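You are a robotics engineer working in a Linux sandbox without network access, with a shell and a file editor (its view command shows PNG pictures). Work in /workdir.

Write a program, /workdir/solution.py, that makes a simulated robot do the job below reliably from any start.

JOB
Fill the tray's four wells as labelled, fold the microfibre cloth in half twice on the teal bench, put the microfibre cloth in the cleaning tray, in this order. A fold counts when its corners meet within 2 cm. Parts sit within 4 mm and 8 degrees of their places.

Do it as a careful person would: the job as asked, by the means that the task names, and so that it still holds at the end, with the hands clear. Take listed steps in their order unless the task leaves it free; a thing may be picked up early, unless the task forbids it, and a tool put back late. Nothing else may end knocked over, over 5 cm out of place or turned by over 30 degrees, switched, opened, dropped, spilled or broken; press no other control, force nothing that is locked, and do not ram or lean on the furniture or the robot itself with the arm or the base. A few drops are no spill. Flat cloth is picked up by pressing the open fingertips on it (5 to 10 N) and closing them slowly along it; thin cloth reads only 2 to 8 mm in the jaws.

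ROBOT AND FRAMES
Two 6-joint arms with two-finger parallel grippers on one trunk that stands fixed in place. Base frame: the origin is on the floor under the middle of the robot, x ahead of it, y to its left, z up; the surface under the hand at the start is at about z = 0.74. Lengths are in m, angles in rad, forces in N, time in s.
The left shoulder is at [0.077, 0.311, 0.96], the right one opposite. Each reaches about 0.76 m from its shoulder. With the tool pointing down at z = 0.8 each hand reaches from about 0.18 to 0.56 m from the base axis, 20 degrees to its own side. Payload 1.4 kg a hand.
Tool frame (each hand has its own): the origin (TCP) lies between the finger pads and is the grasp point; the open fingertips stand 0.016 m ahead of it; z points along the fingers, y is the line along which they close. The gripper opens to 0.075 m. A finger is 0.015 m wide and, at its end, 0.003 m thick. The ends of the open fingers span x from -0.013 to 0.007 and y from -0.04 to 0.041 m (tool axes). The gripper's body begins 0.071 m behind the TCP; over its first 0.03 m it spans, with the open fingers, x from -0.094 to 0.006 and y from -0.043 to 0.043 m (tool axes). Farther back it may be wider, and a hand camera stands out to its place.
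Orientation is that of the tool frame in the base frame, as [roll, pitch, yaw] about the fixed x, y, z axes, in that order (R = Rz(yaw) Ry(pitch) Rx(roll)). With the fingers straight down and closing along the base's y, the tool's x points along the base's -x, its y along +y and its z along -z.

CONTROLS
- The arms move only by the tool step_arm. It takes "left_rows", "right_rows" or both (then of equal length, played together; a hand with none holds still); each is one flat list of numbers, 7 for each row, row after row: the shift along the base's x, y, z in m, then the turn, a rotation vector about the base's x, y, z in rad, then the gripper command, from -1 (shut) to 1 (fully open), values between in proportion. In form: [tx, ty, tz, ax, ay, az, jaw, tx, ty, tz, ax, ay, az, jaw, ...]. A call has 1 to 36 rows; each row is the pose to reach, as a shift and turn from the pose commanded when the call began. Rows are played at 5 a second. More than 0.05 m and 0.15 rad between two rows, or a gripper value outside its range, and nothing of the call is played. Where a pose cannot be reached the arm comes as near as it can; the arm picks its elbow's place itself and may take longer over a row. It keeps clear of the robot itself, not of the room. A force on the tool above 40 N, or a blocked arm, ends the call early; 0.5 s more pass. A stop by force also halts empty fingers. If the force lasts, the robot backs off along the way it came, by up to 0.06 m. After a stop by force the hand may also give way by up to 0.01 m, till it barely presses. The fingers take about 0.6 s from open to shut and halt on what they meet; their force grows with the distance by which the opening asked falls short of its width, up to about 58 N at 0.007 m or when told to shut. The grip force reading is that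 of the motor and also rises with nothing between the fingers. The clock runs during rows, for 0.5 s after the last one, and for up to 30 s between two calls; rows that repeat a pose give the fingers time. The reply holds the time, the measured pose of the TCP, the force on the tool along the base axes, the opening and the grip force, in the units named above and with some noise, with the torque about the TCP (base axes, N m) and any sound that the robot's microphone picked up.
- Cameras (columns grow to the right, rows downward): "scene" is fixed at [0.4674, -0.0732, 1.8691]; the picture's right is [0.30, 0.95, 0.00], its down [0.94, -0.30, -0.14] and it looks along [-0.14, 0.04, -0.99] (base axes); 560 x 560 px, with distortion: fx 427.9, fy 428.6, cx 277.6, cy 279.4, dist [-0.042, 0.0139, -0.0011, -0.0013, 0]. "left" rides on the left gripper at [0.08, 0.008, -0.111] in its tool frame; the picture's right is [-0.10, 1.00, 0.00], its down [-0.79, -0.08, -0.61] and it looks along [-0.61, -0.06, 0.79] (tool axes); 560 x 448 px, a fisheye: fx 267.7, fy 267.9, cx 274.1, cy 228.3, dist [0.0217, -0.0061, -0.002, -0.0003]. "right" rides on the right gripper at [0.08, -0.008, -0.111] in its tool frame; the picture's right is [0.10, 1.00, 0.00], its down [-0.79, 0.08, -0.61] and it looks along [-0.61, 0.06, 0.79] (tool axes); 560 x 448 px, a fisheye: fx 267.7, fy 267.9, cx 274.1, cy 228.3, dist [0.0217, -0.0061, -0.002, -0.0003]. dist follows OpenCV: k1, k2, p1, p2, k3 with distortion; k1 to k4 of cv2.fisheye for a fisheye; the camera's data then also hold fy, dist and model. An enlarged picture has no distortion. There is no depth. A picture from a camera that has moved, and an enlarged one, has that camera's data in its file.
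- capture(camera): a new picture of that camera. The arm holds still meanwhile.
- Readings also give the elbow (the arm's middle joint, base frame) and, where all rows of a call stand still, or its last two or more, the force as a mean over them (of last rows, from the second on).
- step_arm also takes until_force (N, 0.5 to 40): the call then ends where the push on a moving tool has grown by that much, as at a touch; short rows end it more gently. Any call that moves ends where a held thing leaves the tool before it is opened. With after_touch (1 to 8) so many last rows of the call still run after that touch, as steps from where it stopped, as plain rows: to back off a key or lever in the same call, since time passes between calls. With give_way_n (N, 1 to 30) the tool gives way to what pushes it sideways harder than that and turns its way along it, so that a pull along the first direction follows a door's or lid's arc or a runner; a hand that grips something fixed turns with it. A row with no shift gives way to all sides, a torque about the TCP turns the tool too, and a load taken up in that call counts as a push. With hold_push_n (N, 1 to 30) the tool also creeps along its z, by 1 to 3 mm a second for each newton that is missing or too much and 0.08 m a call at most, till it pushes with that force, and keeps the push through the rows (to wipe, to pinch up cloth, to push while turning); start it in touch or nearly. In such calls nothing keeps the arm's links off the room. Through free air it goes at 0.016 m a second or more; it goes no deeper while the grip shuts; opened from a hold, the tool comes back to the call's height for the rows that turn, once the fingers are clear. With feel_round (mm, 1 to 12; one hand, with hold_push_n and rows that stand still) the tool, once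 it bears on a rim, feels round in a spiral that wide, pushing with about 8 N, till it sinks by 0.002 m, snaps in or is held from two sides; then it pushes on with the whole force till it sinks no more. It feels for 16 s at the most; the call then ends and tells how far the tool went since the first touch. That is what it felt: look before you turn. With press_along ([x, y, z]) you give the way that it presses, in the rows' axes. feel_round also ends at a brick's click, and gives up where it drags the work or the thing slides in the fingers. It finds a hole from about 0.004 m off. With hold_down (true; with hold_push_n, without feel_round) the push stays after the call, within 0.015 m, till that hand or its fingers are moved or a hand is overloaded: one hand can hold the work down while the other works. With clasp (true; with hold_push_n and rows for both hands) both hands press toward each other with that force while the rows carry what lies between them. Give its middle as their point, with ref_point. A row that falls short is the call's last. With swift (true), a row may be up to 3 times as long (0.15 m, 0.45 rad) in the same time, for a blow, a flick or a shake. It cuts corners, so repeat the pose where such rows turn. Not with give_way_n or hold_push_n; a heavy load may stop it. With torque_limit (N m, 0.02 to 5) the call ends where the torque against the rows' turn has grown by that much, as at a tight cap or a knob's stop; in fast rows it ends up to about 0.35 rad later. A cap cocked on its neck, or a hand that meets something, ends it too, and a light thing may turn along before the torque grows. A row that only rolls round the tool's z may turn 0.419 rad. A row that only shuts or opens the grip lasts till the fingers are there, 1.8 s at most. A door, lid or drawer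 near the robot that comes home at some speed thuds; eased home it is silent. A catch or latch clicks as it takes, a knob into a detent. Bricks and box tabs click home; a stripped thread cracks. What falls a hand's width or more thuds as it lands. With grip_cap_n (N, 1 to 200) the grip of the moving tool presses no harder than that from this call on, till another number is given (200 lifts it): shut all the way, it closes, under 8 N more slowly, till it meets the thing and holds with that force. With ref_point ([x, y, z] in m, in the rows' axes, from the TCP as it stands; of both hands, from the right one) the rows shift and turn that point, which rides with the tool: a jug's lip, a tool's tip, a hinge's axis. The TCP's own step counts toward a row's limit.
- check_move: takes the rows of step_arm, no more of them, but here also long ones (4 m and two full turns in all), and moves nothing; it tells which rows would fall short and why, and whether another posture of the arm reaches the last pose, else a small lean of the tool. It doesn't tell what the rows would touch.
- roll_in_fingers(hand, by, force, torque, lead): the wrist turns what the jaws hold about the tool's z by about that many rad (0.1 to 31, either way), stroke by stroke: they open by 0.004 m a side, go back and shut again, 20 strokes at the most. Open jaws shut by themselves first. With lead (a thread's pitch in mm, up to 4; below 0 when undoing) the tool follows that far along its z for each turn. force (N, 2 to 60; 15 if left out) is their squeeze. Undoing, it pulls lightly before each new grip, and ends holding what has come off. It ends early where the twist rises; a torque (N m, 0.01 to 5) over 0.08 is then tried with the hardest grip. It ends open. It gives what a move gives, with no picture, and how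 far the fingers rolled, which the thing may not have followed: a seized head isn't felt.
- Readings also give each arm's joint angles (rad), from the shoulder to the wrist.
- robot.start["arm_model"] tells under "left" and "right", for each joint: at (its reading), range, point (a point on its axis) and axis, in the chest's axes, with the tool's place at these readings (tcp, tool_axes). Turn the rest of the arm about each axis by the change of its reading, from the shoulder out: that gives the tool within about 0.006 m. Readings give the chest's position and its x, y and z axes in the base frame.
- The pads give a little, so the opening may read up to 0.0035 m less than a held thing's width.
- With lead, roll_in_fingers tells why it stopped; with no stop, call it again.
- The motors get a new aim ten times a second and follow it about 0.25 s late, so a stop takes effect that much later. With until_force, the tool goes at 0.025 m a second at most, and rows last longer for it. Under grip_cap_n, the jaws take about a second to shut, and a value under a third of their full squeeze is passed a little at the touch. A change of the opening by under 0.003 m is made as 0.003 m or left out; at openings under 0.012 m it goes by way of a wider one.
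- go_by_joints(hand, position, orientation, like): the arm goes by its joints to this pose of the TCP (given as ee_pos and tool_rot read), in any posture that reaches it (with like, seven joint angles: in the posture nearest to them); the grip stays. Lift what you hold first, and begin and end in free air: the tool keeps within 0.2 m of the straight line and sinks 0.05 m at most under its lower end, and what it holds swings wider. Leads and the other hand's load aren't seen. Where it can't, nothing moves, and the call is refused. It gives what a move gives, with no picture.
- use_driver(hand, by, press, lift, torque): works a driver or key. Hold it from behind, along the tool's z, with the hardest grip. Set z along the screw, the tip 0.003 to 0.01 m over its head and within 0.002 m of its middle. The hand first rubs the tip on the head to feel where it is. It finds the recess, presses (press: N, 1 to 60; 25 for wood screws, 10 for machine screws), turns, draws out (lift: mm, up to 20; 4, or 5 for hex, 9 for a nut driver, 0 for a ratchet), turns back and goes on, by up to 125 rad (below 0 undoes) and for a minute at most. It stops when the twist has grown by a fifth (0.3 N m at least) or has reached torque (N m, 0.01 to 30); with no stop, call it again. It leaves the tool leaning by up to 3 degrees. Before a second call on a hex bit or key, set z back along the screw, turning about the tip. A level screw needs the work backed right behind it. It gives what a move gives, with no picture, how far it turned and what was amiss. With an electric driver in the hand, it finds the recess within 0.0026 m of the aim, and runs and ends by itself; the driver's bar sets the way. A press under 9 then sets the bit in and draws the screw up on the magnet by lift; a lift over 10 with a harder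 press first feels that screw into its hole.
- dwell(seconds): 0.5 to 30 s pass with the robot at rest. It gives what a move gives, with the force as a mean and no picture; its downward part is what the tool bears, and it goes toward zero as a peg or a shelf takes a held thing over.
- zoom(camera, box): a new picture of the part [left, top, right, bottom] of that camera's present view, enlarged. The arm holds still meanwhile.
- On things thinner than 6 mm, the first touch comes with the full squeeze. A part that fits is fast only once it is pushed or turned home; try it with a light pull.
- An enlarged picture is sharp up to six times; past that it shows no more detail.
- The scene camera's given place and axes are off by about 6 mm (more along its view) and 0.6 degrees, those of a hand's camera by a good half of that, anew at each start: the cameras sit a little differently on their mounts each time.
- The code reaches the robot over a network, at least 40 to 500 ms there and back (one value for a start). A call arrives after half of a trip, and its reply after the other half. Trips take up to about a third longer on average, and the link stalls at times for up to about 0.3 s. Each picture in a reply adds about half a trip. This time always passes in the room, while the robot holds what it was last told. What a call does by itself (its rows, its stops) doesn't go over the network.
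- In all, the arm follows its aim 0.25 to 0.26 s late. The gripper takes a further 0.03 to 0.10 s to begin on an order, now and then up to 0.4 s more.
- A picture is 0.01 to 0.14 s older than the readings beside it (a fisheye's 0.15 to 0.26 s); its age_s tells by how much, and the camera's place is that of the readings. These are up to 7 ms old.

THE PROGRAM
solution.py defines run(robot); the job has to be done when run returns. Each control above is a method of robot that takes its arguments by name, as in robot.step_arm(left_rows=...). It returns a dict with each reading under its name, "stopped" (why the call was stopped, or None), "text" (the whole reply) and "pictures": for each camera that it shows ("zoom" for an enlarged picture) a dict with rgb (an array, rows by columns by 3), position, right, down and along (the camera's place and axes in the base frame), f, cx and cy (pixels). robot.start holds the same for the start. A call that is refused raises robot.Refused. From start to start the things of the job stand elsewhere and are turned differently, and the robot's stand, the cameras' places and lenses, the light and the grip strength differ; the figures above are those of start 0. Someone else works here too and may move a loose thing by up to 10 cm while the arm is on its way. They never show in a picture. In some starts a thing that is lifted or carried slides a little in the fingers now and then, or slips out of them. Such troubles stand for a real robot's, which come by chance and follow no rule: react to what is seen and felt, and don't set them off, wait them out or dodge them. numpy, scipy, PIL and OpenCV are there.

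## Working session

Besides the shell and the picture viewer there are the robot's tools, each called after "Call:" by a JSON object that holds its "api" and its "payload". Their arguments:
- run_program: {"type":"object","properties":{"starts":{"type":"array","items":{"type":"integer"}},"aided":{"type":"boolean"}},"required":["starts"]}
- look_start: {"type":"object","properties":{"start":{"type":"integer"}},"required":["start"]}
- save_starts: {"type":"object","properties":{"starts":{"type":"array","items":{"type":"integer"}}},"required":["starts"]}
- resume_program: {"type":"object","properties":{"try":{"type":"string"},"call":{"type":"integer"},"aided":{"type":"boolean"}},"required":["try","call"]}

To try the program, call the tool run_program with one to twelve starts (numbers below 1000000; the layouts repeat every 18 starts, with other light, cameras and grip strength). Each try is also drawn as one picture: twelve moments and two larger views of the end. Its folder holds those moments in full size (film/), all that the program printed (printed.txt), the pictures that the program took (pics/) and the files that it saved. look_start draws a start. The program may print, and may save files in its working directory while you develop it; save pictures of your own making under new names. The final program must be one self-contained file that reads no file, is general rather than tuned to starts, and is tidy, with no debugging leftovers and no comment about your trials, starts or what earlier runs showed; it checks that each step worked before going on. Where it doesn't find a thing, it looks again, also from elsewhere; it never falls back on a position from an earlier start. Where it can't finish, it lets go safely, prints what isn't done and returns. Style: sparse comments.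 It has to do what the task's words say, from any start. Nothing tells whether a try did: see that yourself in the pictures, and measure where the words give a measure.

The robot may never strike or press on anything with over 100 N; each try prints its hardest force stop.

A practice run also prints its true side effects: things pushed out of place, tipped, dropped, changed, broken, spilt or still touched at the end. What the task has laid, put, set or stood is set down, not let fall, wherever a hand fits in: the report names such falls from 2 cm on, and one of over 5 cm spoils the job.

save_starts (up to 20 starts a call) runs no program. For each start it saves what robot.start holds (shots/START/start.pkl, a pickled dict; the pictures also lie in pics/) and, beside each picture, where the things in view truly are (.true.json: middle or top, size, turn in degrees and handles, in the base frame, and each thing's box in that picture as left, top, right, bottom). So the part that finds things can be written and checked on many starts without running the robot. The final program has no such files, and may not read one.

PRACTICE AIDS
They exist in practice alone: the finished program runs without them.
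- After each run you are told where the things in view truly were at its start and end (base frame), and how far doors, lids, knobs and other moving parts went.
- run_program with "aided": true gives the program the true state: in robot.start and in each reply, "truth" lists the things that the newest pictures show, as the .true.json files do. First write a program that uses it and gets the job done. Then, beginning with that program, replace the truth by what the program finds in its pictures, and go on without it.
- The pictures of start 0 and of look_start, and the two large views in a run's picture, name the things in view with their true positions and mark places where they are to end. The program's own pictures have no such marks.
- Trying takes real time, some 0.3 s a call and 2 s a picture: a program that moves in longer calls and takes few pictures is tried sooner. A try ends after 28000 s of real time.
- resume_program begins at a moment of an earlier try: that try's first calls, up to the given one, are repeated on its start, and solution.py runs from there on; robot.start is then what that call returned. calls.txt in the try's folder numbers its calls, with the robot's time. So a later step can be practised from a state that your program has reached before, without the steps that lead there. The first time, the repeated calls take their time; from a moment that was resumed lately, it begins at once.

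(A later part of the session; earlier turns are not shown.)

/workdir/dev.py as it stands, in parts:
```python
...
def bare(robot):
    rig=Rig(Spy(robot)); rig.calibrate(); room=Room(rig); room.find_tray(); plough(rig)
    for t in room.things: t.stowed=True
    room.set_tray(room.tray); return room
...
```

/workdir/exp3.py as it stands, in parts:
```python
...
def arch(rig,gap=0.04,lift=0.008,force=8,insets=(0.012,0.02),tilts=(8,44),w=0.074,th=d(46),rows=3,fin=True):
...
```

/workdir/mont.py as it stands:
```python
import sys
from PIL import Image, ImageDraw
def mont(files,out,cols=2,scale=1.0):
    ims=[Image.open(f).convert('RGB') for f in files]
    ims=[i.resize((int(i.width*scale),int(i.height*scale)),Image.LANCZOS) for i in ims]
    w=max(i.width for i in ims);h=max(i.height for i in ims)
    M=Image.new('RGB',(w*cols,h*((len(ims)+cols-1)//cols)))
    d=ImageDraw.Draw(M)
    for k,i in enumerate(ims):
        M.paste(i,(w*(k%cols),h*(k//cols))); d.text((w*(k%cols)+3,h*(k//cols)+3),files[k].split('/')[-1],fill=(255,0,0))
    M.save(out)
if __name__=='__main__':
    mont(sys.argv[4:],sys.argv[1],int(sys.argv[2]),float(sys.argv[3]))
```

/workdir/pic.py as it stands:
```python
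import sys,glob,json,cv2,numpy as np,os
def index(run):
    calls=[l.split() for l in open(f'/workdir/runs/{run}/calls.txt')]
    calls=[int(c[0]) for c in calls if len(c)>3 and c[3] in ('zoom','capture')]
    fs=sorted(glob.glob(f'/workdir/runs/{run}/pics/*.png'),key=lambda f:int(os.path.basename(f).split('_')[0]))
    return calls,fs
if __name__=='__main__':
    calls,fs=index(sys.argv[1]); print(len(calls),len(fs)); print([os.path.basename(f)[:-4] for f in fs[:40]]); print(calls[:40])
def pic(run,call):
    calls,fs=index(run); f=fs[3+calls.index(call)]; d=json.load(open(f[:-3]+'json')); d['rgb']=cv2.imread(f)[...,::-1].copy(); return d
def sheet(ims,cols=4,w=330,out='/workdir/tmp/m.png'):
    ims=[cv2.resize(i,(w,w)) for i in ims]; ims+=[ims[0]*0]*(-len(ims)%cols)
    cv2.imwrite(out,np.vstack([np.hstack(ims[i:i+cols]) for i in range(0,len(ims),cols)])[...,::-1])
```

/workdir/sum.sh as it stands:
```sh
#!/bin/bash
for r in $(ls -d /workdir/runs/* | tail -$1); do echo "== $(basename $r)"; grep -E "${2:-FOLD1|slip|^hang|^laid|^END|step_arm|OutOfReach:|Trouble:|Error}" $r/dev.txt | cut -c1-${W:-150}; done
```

Call:
{"api": "run_program", "payload": {"starts": [307,308,310,312,313,317,318,319], "aided": true}}

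```text
start 307: the program ran to its end; ended at 139 s after 75 calls; force stops 0; side effects: ct blower on the floor; ct bottle on the floor; ct brush on the floor; ct cloth is still touched; ct blower was dropped, not set down; ct bottle was dropped, not set down; picture: runs/147_start307/film.png
truly, at the start (base frame, m): air blower middle [0.397, 0.367, 0.792], turned -165.0 degrees; screen cleaner middle [0.509, 0.387, 0.794], turned -177.0 degrees; dust brush middle [0.598, 0.407, 0.781], turned 33.0 degrees; swab tube middle [0.481, 0.241, 0.779], turned -53.0 degrees; microfibre cloth middle [0.521, 0.056, 0.742], its own corners [[0.339, 0.185, 0.741], [0.389, -0.124, 0.741], [0.703, -0.069, 0.741], [0.652, 0.231, 0.741]], 99% lying open; teal bench top [0.598, -0.275, 0.74], turned -90.0 degrees; tray top [0.413, -0.265, 0.744], turned -90.0 degrees; cleaning tray middle [0.45, -0.265, 0.754], turned -90.0 degrees
truly, at the end (base frame, m): dust brush middle [0.347, 0.865, 0.013], turned -148.0 degrees; swab tube middle [0.582, 0.396, 0.749], turned 27.0 degrees; microfibre cloth middle [0.443, 0.08, 0.744], its own corners [[0.381, 0.243, 0.741], [0.603, 0.015, 0.741], [0.605, 0.014, 0.743], [0.384, 0.241, 0.743]], 47% lying open; teal bench top [0.598, -0.275, 0.74], turned -90.0 degrees; tray top [0.413, -0.265, 0.744], turned -90.0 degrees; cleaning tray middle [0.45, -0.265, 0.754], turned -90.0 degrees; green pad middle [0.523, -0.5, 0.744], turned 0.0 degrees

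start 308: the program ran to its end; ended at 170 s after 78 calls; force stops 0; side effects: ct blower on the floor; ct bottle on the floor; ct cloth is still touched; ct bottle was dropped, not set down; ct blower was dropped, not set down; picture: runs/147_start308/film.png
truly, at the start (base frame, m): air blower middle [0.344, 0.215, 0.792], turned -28.0 degrees; screen cleaner middle [0.293, 0.291, 0.794], turned 150.0 degrees; dust brush middle [0.243, 0.389, 0.781], turned -7.0 degrees; swab tube middle [0.242, 0.263, 0.779], turned -93.0 degrees; microfibre cloth middle [0.389, 0.001, 0.742], its own corners [[0.207, 0.129, 0.741], [0.257, -0.179, 0.741], [0.571, -0.124, 0.741], [0.519, 0.177, 0.741]], 99% lying open; teal bench top [0.498, -0.325, 0.74], turned -90.0 degrees; tray top [0.313, -0.315, 0.744], turned -90.0 degrees; cleaning tray middle [0.35, -0.315, 0.754], turned -90.0 degrees
truly, at the end (base frame, m): screen cleaner middle [0.412, 0.841, 0.018], turned -159.0 degrees; dust brush middle [0.243, 0.389, 0.781], turned -7.0 degrees; swab tube middle [0.242, 0.263, 0.779], turned -93.0 degrees; microfibre cloth middle [0.436, 0.008, 0.762], its own corners [[0.343, 0.104, 0.741], [0.567, 0.041, 0.741], [0.568, 0.038, 0.742], [0.348, 0.1, 0.743]], 34% lying open; teal bench top [0.498, -0.325, 0.74], turned -90.0 degrees; tray top [0.313, -0.315, 0.744], turned -90.0 degrees; cleaning tray middle [0.35, -0.315, 0.754], turned -90.0 degrees
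/workdir/core.py:1952: RuntimeWarning: Mean of empty slice.
  spot = at(near.mean(0) + side * heading(ahead), BENCH + 0.0055)
  ret = um.true_divide(
  r = _umath_linalg.det(a, signature=signature)

start 310: the program ran to its end; ended at 144 s after 62 calls; force stops 0; side effects: ct cloth is still touched; picture: runs/147_start310/film.png
truly, at the start (base frame, m): air blower middle [0.396, 0.413, 0.792], turned -144.0 degrees; screen cleaner middle [0.246, 0.412, 0.794], turned 70.0 degrees; dust brush middle [0.322, 0.306, 0.781], turned 153.0 degrees; swab tube middle [0.263, 0.275, 0.779], turned -58.0 degrees; microfibre cloth middle [0.447, 0.114, 0.742], its own corners [[0.288, 0.27, 0.741], [0.288, -0.043, 0.741], [0.607, -0.039, 0.741], [0.604, 0.266, 0.741]], 98% lying open; teal bench top [0.498, -0.225, 0.74], turned -90.0 degrees; tray top [0.313, -0.215, 0.744], turned -90.0 degrees; cleaning tray middle [0.35, -0.215, 0.754], turned -90.0 degrees
truly, at the end (base frame, m): air blower middle [0.414, 0.53, 0.792], turned -163.0 degrees; screen cleaner middle [0.246, 0.412, 0.794], turned 70.0 degrees; dust brush middle [0.354, 0.509, 0.753], turned 108.0 degrees; swab tube middle [0.263, 0.275, 0.779], turned -58.0 degrees; microfibre cloth middle [0.427, 0.121, 0.744], its own corners [[0.356, 0.28, 0.741], [0.589, 0.061, 0.741], [0.59, 0.06, 0.743], [0.358, 0.276, 0.743]], 45% lying open; teal bench top [0.498, -0.225, 0.74], turned -90.0 degrees; tray top [0.313, -0.215, 0.744], turned -90.0 degrees; cleaning tray middle [0.35, -0.215, 0.754], turned -90.0 degrees; green pad middle [0.423, -0.45, 0.744], turned 0.0 degrees

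start 312: the program ran to its end; ended at 231 s after 120 calls; force stops 0; side effects: ct blower on the floor; ct bottle on the floor; ct blower was dropped, not set down; ct bottle was dropped, not set down; picture: runs/147_start312/film.png
truly, at the start (base frame, m): air blower middle [0.38, 0.306, 0.792], turned -129.0 degrees; screen cleaner middle [0.459, 0.304, 0.794], turned 128.0 degrees; dust brush middle [0.71, 0.327, 0.781], turned -9.0 degrees; swab tube middle [0.42, 0.187, 0.779], turned -81.0 degrees; microfibre cloth middle [0.552, 0.0, 0.742], its own corners [[0.376, 0.137, 0.741], [0.412, -0.174, 0.741], [0.728, -0.134, 0.741], [0.69, 0.169, 0.741]], 99% lying open; teal bench top [0.648, -0.325, 0.74], turned -90.0 degrees; tray top [0.463, -0.315, 0.744], turned -90.0 degrees; cleaning tray middle [0.5, -0.315, 0.754], turned -90.0 degrees
truly, at the end (base frame, m): air blower middle [0.309, 0.81, 0.021], turned 15.0 degrees; dust brush middle [0.71, 0.327, 0.781], turned -9.0 degrees; swab tube middle [0.486, 0.31, 0.749], turned 24.0 degrees; microfibre cloth middle [0.399, 0.056, 0.751], its own corners [[0.482, 0.106, 0.741], [0.505, 0.065, 0.752], [0.387, 0.176, 0.741], [0.448, 0.069, 0.741]], 27% lying open; teal bench top [0.648, -0.325, 0.74], turned -90.0 degrees; tray top [0.463, -0.315, 0.744], turned -90.0 degrees; bridge bar middle [0.364, -0.715, 0.745], turned -90.0 degrees; white phone middle [0.433, -0.59, 0.745], turned -90.0 degrees; thumb nut middle [0.42, -0.715, 0.747], turned 0.0 degrees; thumb nut middle [0.478, -0.715, 0.747], turned 0.0 degrees

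start 313: the program ran to its end; ended at 190 s after 98 calls; force stops 0; side effects: ct blower on the floor; ct swabs on the floor; ct bottle on the floor; ct cloth is still touched; ct blower was dropped, not set down; ct bottle was dropped, not set down; picture: runs/147_start313/film.png
truly, at the start (base frame, m): air blower middle [0.564, 0.321, 0.792], turned -71.0 degrees; screen cleaner middle [0.615, 0.39, 0.794], turned -155.0 degrees; dust brush middle [0.346, 0.227, 0.781], turned 138.0 degrees; swab tube middle [0.361, 0.297, 0.779], turned -93.0 degrees; microfibre cloth middle [0.516, 0.047, 0.742], its own corners [[0.337, 0.18, 0.741], [0.38, -0.13, 0.741], [0.695, -0.083, 0.741], [0.65, 0.219, 0.741]], 99% lying open; teal bench top [0.598, -0.275, 0.74], turned -90.0 degrees; tray top [0.413, -0.265, 0.744], turned -90.0 degrees; cleaning tray middle [0.45, -0.265, 0.754], turned -90.0 degrees
truly, at the end (base frame, m): air blower middle [0.253, 1.124, 0.021], turned -103.0 degrees; dust brush middle [0.285, 0.234, 0.753], turned -38.0 degrees; swab tube middle [0.119, 1.02, 0.009], turned 17.0 degrees; microfibre cloth middle [0.449, 0.013, 0.761], its own corners [[0.365, 0.123, 0.741], [0.587, 0.019, 0.741], [0.587, 0.016, 0.742], [0.37, 0.124, 0.742]], 35% lying open; teal bench top [0.598, -0.275, 0.74], turned -90.0 degrees; tray top [0.413, -0.265, 0.744], turned -90.0 degrees; cleaning tray middle [0.45, -0.265, 0.754], turned -90.0 degrees

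start 317: the program ran to its end; ended at 80 s after 53 calls; force stops 0; side effects: ct cloth is still touched; picture: runs/147_start317/film.png
truly, at the start (base frame, m): air blower middle [0.444, 0.444, 0.792], turned -100.0 degrees; screen cleaner middle [0.265, 0.491, 0.794], turned -112.0 degrees; dust brush middle [0.248, 0.429, 0.781], turned -83.0 degrees; swab tube middle [0.235, 0.329, 0.779], turned -120.0 degrees; microfibre cloth middle [0.398, 0.103, 0.742], its own corners [[0.239, 0.259, 0.741], [0.239, -0.054, 0.741], [0.558, -0.049, 0.741], [0.554, 0.256, 0.741]], 96% lying open; teal bench top [0.498, -0.225, 0.74], turned -90.0 degrees; tray top [0.313, -0.215, 0.744], turned -90.0 degrees; cleaning tray middle [0.35, -0.215, 0.754], turned -90.0 degrees
truly, at the end (base frame, m): air blower middle [0.444, 0.444, 0.792], turned -100.0 degrees; screen cleaner middle [0.265, 0.491, 0.794], turned -112.0 degrees; dust brush middle [0.248, 0.429, 0.781], turned -83.0 degrees; swab tube middle [0.235, 0.329, 0.779], turned -120.0 degrees; microfibre cloth middle [0.43, 0.13, 0.747], its own corners [[0.368, 0.293, 0.741], [0.591, 0.065, 0.741], [0.592, 0.066, 0.743], [0.368, 0.291, 0.743]], 45% lying open; teal bench top [0.498, -0.225, 0.74], turned -90.0 degrees; tray top [0.313, -0.215, 0.744], turned -90.0 degrees; cleaning tray middle [0.35, -0.215, 0.754], turned -90.0 degrees; green pad middle [0.423, -0.45, 0.744], turned 0.0 degrees

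start 318: the program ran to its end; ended at 147 s after 78 calls; force stops 0; side effects: ct swabs on the floor; ct bottle on the floor; ct brush on the floor; ct cloth is still touched; picture: runs/147_start318/film.png
truly, at the start (base frame, m): air blower middle [0.65, 0.352, 0.792], turned -174.0 degrees; screen cleaner middle [0.367, 0.382, 0.794], turned -34.0 degrees; dust brush middle [0.416, 0.292, 0.781], turned 70.0 degrees; swab tube middle [0.402, 0.221, 0.779], turned -109.0 degrees; microfibre cloth middle [0.565, 0.003, 0.742], its own corners [[0.384, 0.132, 0.741], [0.432, -0.176, 0.741], [0.746, -0.123, 0.741], [0.696, 0.178, 0.741]], 99% lying open; teal bench top [0.648, -0.325, 0.74], turned -90.0 degrees; tray top [0.463, -0.315, 0.744], turned -90.0 degrees; cleaning tray middle [0.5, -0.315, 0.754], turned -90.0 degrees
truly, at the end (base frame, m): air blower middle [0.65, 0.352, 0.792], turned -174.0 degrees; screen cleaner middle [0.358, 0.675, 0.018], turned 9.0 degrees; dust brush middle [0.593, 0.699, 0.013], turned 88.0 degrees; microfibre cloth middle [0.445, 0.081, 0.745], its own corners [[0.375, 0.241, 0.741], [0.606, 0.021, 0.741], [0.61, 0.02, 0.743], [0.379, 0.238, 0.743]], 47% lying open; teal bench top [0.648, -0.325, 0.74], turned -90.0 degrees; tray top [0.463, -0.315, 0.744], turned -90.0 degrees; cleaning tray middle [0.5, -0.315, 0.754], turned -90.0 degrees

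start 319: the program ran to its end; ended at 121 s after 62 calls; force stops 0; side effects: ct blower on the floor; ct cloth is still touched; picture: runs/147_start319/film.png
truly, at the start (base frame, m): air blower middle [0.428, 0.336, 0.792], turned -25.0 degrees; screen cleaner middle [0.496, 0.273, 0.794], turned 86.0 degrees; dust brush middle [0.635, 0.372, 0.781], turned 60.0 degrees; swab tube middle [0.427, 0.242, 0.779], turned -82.0 degrees; microfibre cloth middle [0.448, 0.062, 0.742], its own corners [[0.271, 0.198, 0.741], [0.309, -0.113, 0.741], [0.625, -0.07, 0.741], [0.585, 0.232, 0.741]], 99% lying open; teal bench top [0.598, -0.275, 0.74], turned -90.0 degrees; tray top [0.413, -0.265, 0.744], turned -90.0 degrees; cleaning tray middle [0.45, -0.265, 0.754], turned -90.0 degrees
truly, at the end (base frame, m): screen cleaner middle [0.555, 0.426, 0.757], turned 121.0 degrees; dust brush middle [0.635, 0.372, 0.781], turned 60.0 degrees; swab tube middle [0.379, 0.29, 0.749], turned -44.0 degrees; microfibre cloth middle [0.444, 0.079, 0.744], its own corners [[0.384, 0.243, 0.741], [0.605, 0.014, 0.741], [0.604, 0.013, 0.743], [0.386, 0.24, 0.743]], 46% lying open; teal bench top [0.598, -0.275, 0.74], turned -90.0 degrees; tray top [0.413, -0.265, 0.744], turned -90.0 degrees; cleaning tray middle [0.45, -0.265, 0.754], turned -90.0 degrees; green pad middle [0.523, -0.5, 0.744], turned 0.0 degrees
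```

```bash
cd /workdir; W=175 ./sum.sh 8 "^STRIP|^lifted|^ahead|^open|^level|^END|Error|Trouble:|Reach:"
```

```text
== 147_start307
core.Trouble: the cloth is not in the hand (out of reach)
== 147_start308
STRIP [449.  43.] [141. 309.  69.  46.] True max 319 pairs  3  5 along [-1 -1  3 -2] across [ 160 -157 -160  157] up [1 1 3 3] mid [476 107]
lifted max 236 pairs  6  3 along [-119  115  117 -113] across [ 1  1 -1  0] up [1 1 2 3] mid [456  71] K seen [[-5.0, 2.0], [0.0, 1.0]]
    raise LinAlgError("SVD did not converge")
numpy.linalg.LinAlgError: SVD did not converge
== 147_start310
core.Trouble: the cloth is not in the hand (out of reach)
== 147_start312
STRIP [455.  46.] [144. 312.  69.  45.] True max 319 pairs  5  5 along [ 2 -1  3 -4] across [ 158 -160 -157  159] up [1 1 2 2] mid [481 111]
lifted max 222 pairs  5  3 along [-110  112  108 -111] across [ 2  0  1 -4] up [1 1 2 2] mid [468  84] K seen [[3.0, 4.0], [4.0, -2.0]]
ahead -23 turn -13 height 7.0
open 1.8 3.8
level max 183 pairs  5 41 along [-86  96  77 -87] across [ -5  -3  18 -10] up [ 1  1 31  2] mid [460  91] lengths true [94. 83.] seen [93. 80.]
END [382.  87.] [141. 152.  34.  25.] False max 162 pairs 50 162 along [ 23  20 -17 -26] across [-13 -60  98 -25] up [ 1 12  1  1] mid [456 104]
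== 147_start313
STRIP [461.  48.] [142. 314.  69.  46.] True max 320 pairs  5  4 along [-2  0  1  1] across [ 160 -156 -160  156] up [1 1 3 2] mid [487 113]
lifted max 246 pairs  5  3 along [-124  121  123 -120] across [-1  1 -2  2] up [1 1 2 2] mid [477  70] K seen [[-3.0, 1.0], [1.0, 3.0]]
core.OutOfReach: the left hand cannot reach [0.53 0.18 0.82]
== 147_start317
core.Trouble: the cloth is not in the hand (out of reach)
== 147_start318
core.Trouble: the cloth is not in the hand (out of reach)
== 147_start319
core.Trouble: the cloth is not in the hand (out of reach)
```

```bash
cd /workdir; W=330 ./sum.sh 8 "out of reach|laid1" | grep -v Trouble; python mont.py tmp/m.png 4 0.6 runs/147_start308/{edge*,arch}.png runs/147_start313/edge*.png runs/147_start312/{edge*,arch,z1,z2,z3,l,e}.png
```

```text
== 147_start307
   [75 step_arm t=138.7] ["left hand out of reach, approached as far as the arm can: row 25 (row 25: the arm would meet the robot's body; short by 0.004 m and 0.0 rad)"]
== 147_start308
   [38 step_arm t=50.6] ["left hand out of reach, approached as far as the arm can: row 7 (row 7: the arm would meet the robot's body; short by 0.004 m and 0.0 rad)"]
laid1 max 319 pairs  4  3 along [-2  3  4 -5] across [ 160 -157 -160  157] up [1 1 3 3] mid [489 132]
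== 147_start310
laid1 max 320 pairs  4  2 along [ 0  1  1 -2] across [ 161 -158 -160  157] up [1 1 3 3] mid [473 170]
   [62 step_arm t=144.3] ["left hand out of reach, approached as far as the arm can: row 1 (row 1: the arm would meet the robot's body; short by 0.007 m and 0.035 rad)"]
== 147_start312
laid1 max 319 pairs  5  4 along [ 0  2  4 -6] across [ 159 -160 -157  159] up [1 1 2 2] mid [490 132]
   [116 step_arm t=221.3] ["left hand out of reach, approached as far as the arm can: row 6 (row 6: the arm would meet the robot's body; short by 0.004 m and 0.0 rad)"]
== 147_start313
laid1 max 321 pairs  5  4 along [ 1 -1 -1  2] across [ 161 -156 -161  156] up [1 1 3 3] mid [492 130]
== 147_start317
   [53 step_arm t=80.0] ["left hand out of reach, approached as far as the arm can: row 23 (row 23: the arm would meet the robot's body; short by 0.015 m and 0.017 rad)"]
== 147_start318
laid1 max 321 pairs  6  3 along [ 1 -2  0  1] across [ 162 -157 -160  156] up [1 1 3 3] mid [492 130]
   [78 step_arm t=146.9] ["left hand out of reach, approached as far as the arm can: row 1 (row 1: the arm would meet the robot's body; short by 0.004 m and 0.017 rad)"]
== 147_start319
   [62 step_arm t=120.5] ["left hand out of reach, approached as far as the arm can: row 26 (row 26: the arm would meet the robot's body; short by 0.004 m and 0.0 rad)"]
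```

View /workdir/tmp/m.png

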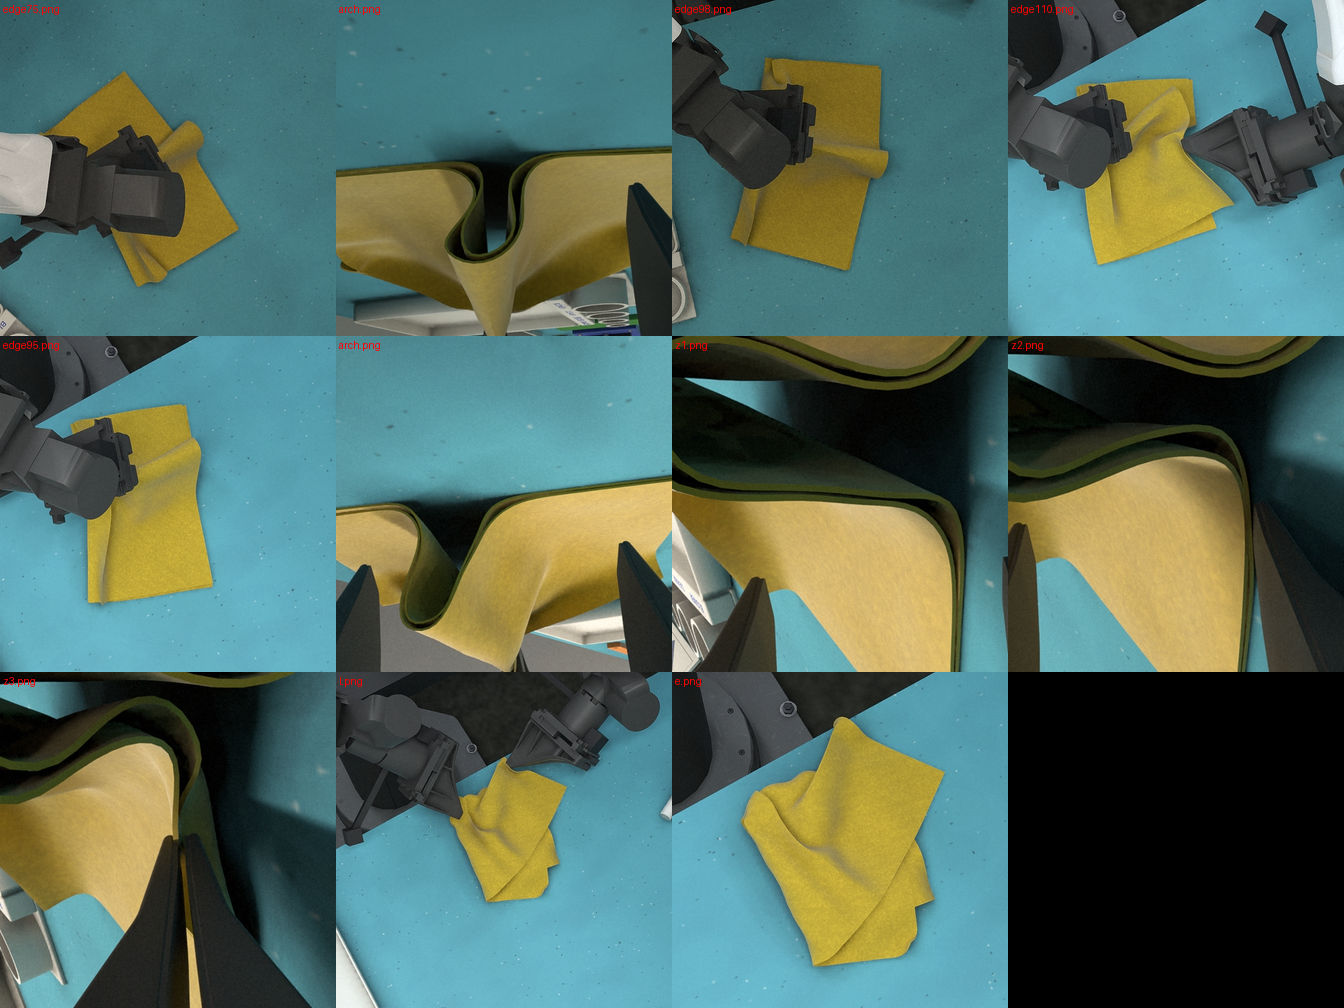

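```bash
cd /workdir; cat runs/123_start136/dev.txt | cut -c1-200; python mont.py tmp/m.png 5 0.5 runs/123_start136/{z0,z1,z2,u,e}.png runs/122_start136/z{0,1,2,3}.png runs/120_start136/z0.png
```

```text
ah -18 O off 9.3
edge [ 1.  4.  6.  8.  6. -0. -5.  4.  5.  4.  2. -0. -2.]
down in [0. 0. 0. 0.] across [-1.  0.  0. -1.] z [1. 1. 2. 3.]
open 3.5 3.9
shut in [-0. 19. 21. 17.] across [-2.  6. 12. 14.] z [1. 1. 2. 1.]
lengths [128. 109. 106. 112.]
apart 114 ah -23
CHECKPOINT g2 call 13 t 184.4
hang max 49 along [ -1  10  11 -20] across [-21   8   8   6] up [ 3 27 33 40] open 3.5 3.9
END max 69 along [ 26   1  -4 -22] across [-36   9  15  13] up [4 2 3 2]
CHECKPOINT f2 call 23 t 210.9
```

View /workdir/tmp/m.png

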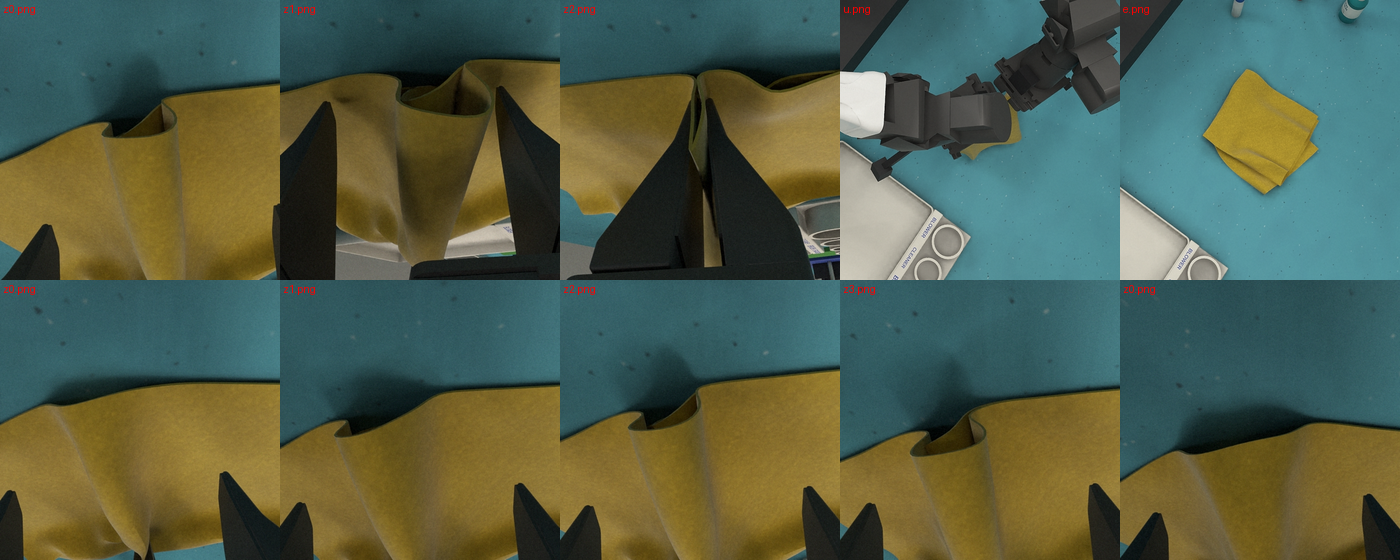

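```bash
cd /workdir
sed -n 60,100p src/20_cam.py; python - <<'EOF'
import cv2,numpy as np
ims=[]
for r in ('147_start308','147_start312'):
    a=cv2.imread(f'/workdir/runs/{r}/arch.png')[...,::-1].astype(np.float32); a=cv2.GaussianBlur(a,(0,0),1.2)
    r_,g,b=np.moveaxis(a,2,0)
    m=np.dstack([(b+2<0.75*g),(r_>0.95*g)&(b<0.7*g)&(r_>35),np.zeros_like(b)])*255
    ims+=[np.clip(a*2.2,0,255).astype(np.uint8),m.astype(np.uint8)]
from pic import sheet; sheet(ims,4,380)
EOF
```

```text
        px = self.project(points).reshape(-1, 2)
        size = np.array(self.rgb.shape[1::-1]) - 1
        half = np.clip(np.ptp(px, axis=0).max() / 2 + margin, 35, size.min() / 2)
        mid = np.clip((px.min(0) + px.max(0)) / 2, half, size - half)
        return [int(v) for v in np.r_[mid - half, mid + half]]


def sample(image, pixels):
    flat = np.asarray(pixels, np.float32).reshape(-1, 2)
    padded = np.zeros((-(-len(flat) // 1000) * 1000, 2), np.float32)
    padded[:len(flat)] = flat
    out = cv2.remap(image, padded.reshape(-1, 1000, 2), None, cv2.INTER_LINEAR, borderMode=cv2.BORDER_REPLICATE)
    return out.reshape(len(padded), -1)[:len(flat)].reshape(np.shape(pixels)[:-1] + image.shape[2:])


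def channels(rgb, blur=3):
    return np.moveaxis(cv2.medianBlur(rgb, blur).astype(np.float32) + 2, -1, 0)


def teal(rgb):
    r, g, b = channels(rgb, 5)
    return (r < 0.82 * g) & (b > 0.75 * g) & (b < 1.4 * g) & (g > 40)


def specks(rgb, least):
    """Light and dark specks in the bench top: pixels and signed strengths."""
    bench = ndimage.binary_closing(teal(rgb), iterations=2).astype(np.uint8)
    bench = cv2.erode(bench, np.ones((11, 11), np.uint8), borderValue=0) > 0
    if bench.sum() < 500:
        return np.zeros((0, 2)), np.zeros(0)
    grey = np.log(rgb.astype(np.float32) @ np.float32([0.3, 0.4, 0.3]) + 8)
    d = cv2.GaussianBlur(grey, (0, 0), 1.1) - cv2.GaussianBlur(grey, (0, 0), 2.2)
    d /= 1.48 * np.median(np.abs(d[bench])) + 1e-6
    size = np.abs(d)
    y, x = np.nonzero(bench & (size > least) & (size >= cv2.dilate(size, np.ones((7, 7), np.uint8))))
    xx = d[y, x + 1] + d[y, x - 1] - 2 * d[y, x]
    yy = d[y + 1, x] + d[y - 1, x] - 2 * d[y, x]
    xy = (d[y + 1, x + 1] + d[y - 1, x - 1] - d[y + 1, x - 1] - d[y - 1, x + 1]) / 4
    round_ = xx * yy - xy ** 2 > 0.13 * (xx + yy) ** 2
    x, y, xx, yy = x[round_], y[round_], xx[round_], yy[round_]
    return np.c_[x - (d[y, x + 1] - d[y, x - 1]) / (2 * xx), y - (d[y + 1, x] - d[y - 1, x]) / (2 * yy)], d[y, x]
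```

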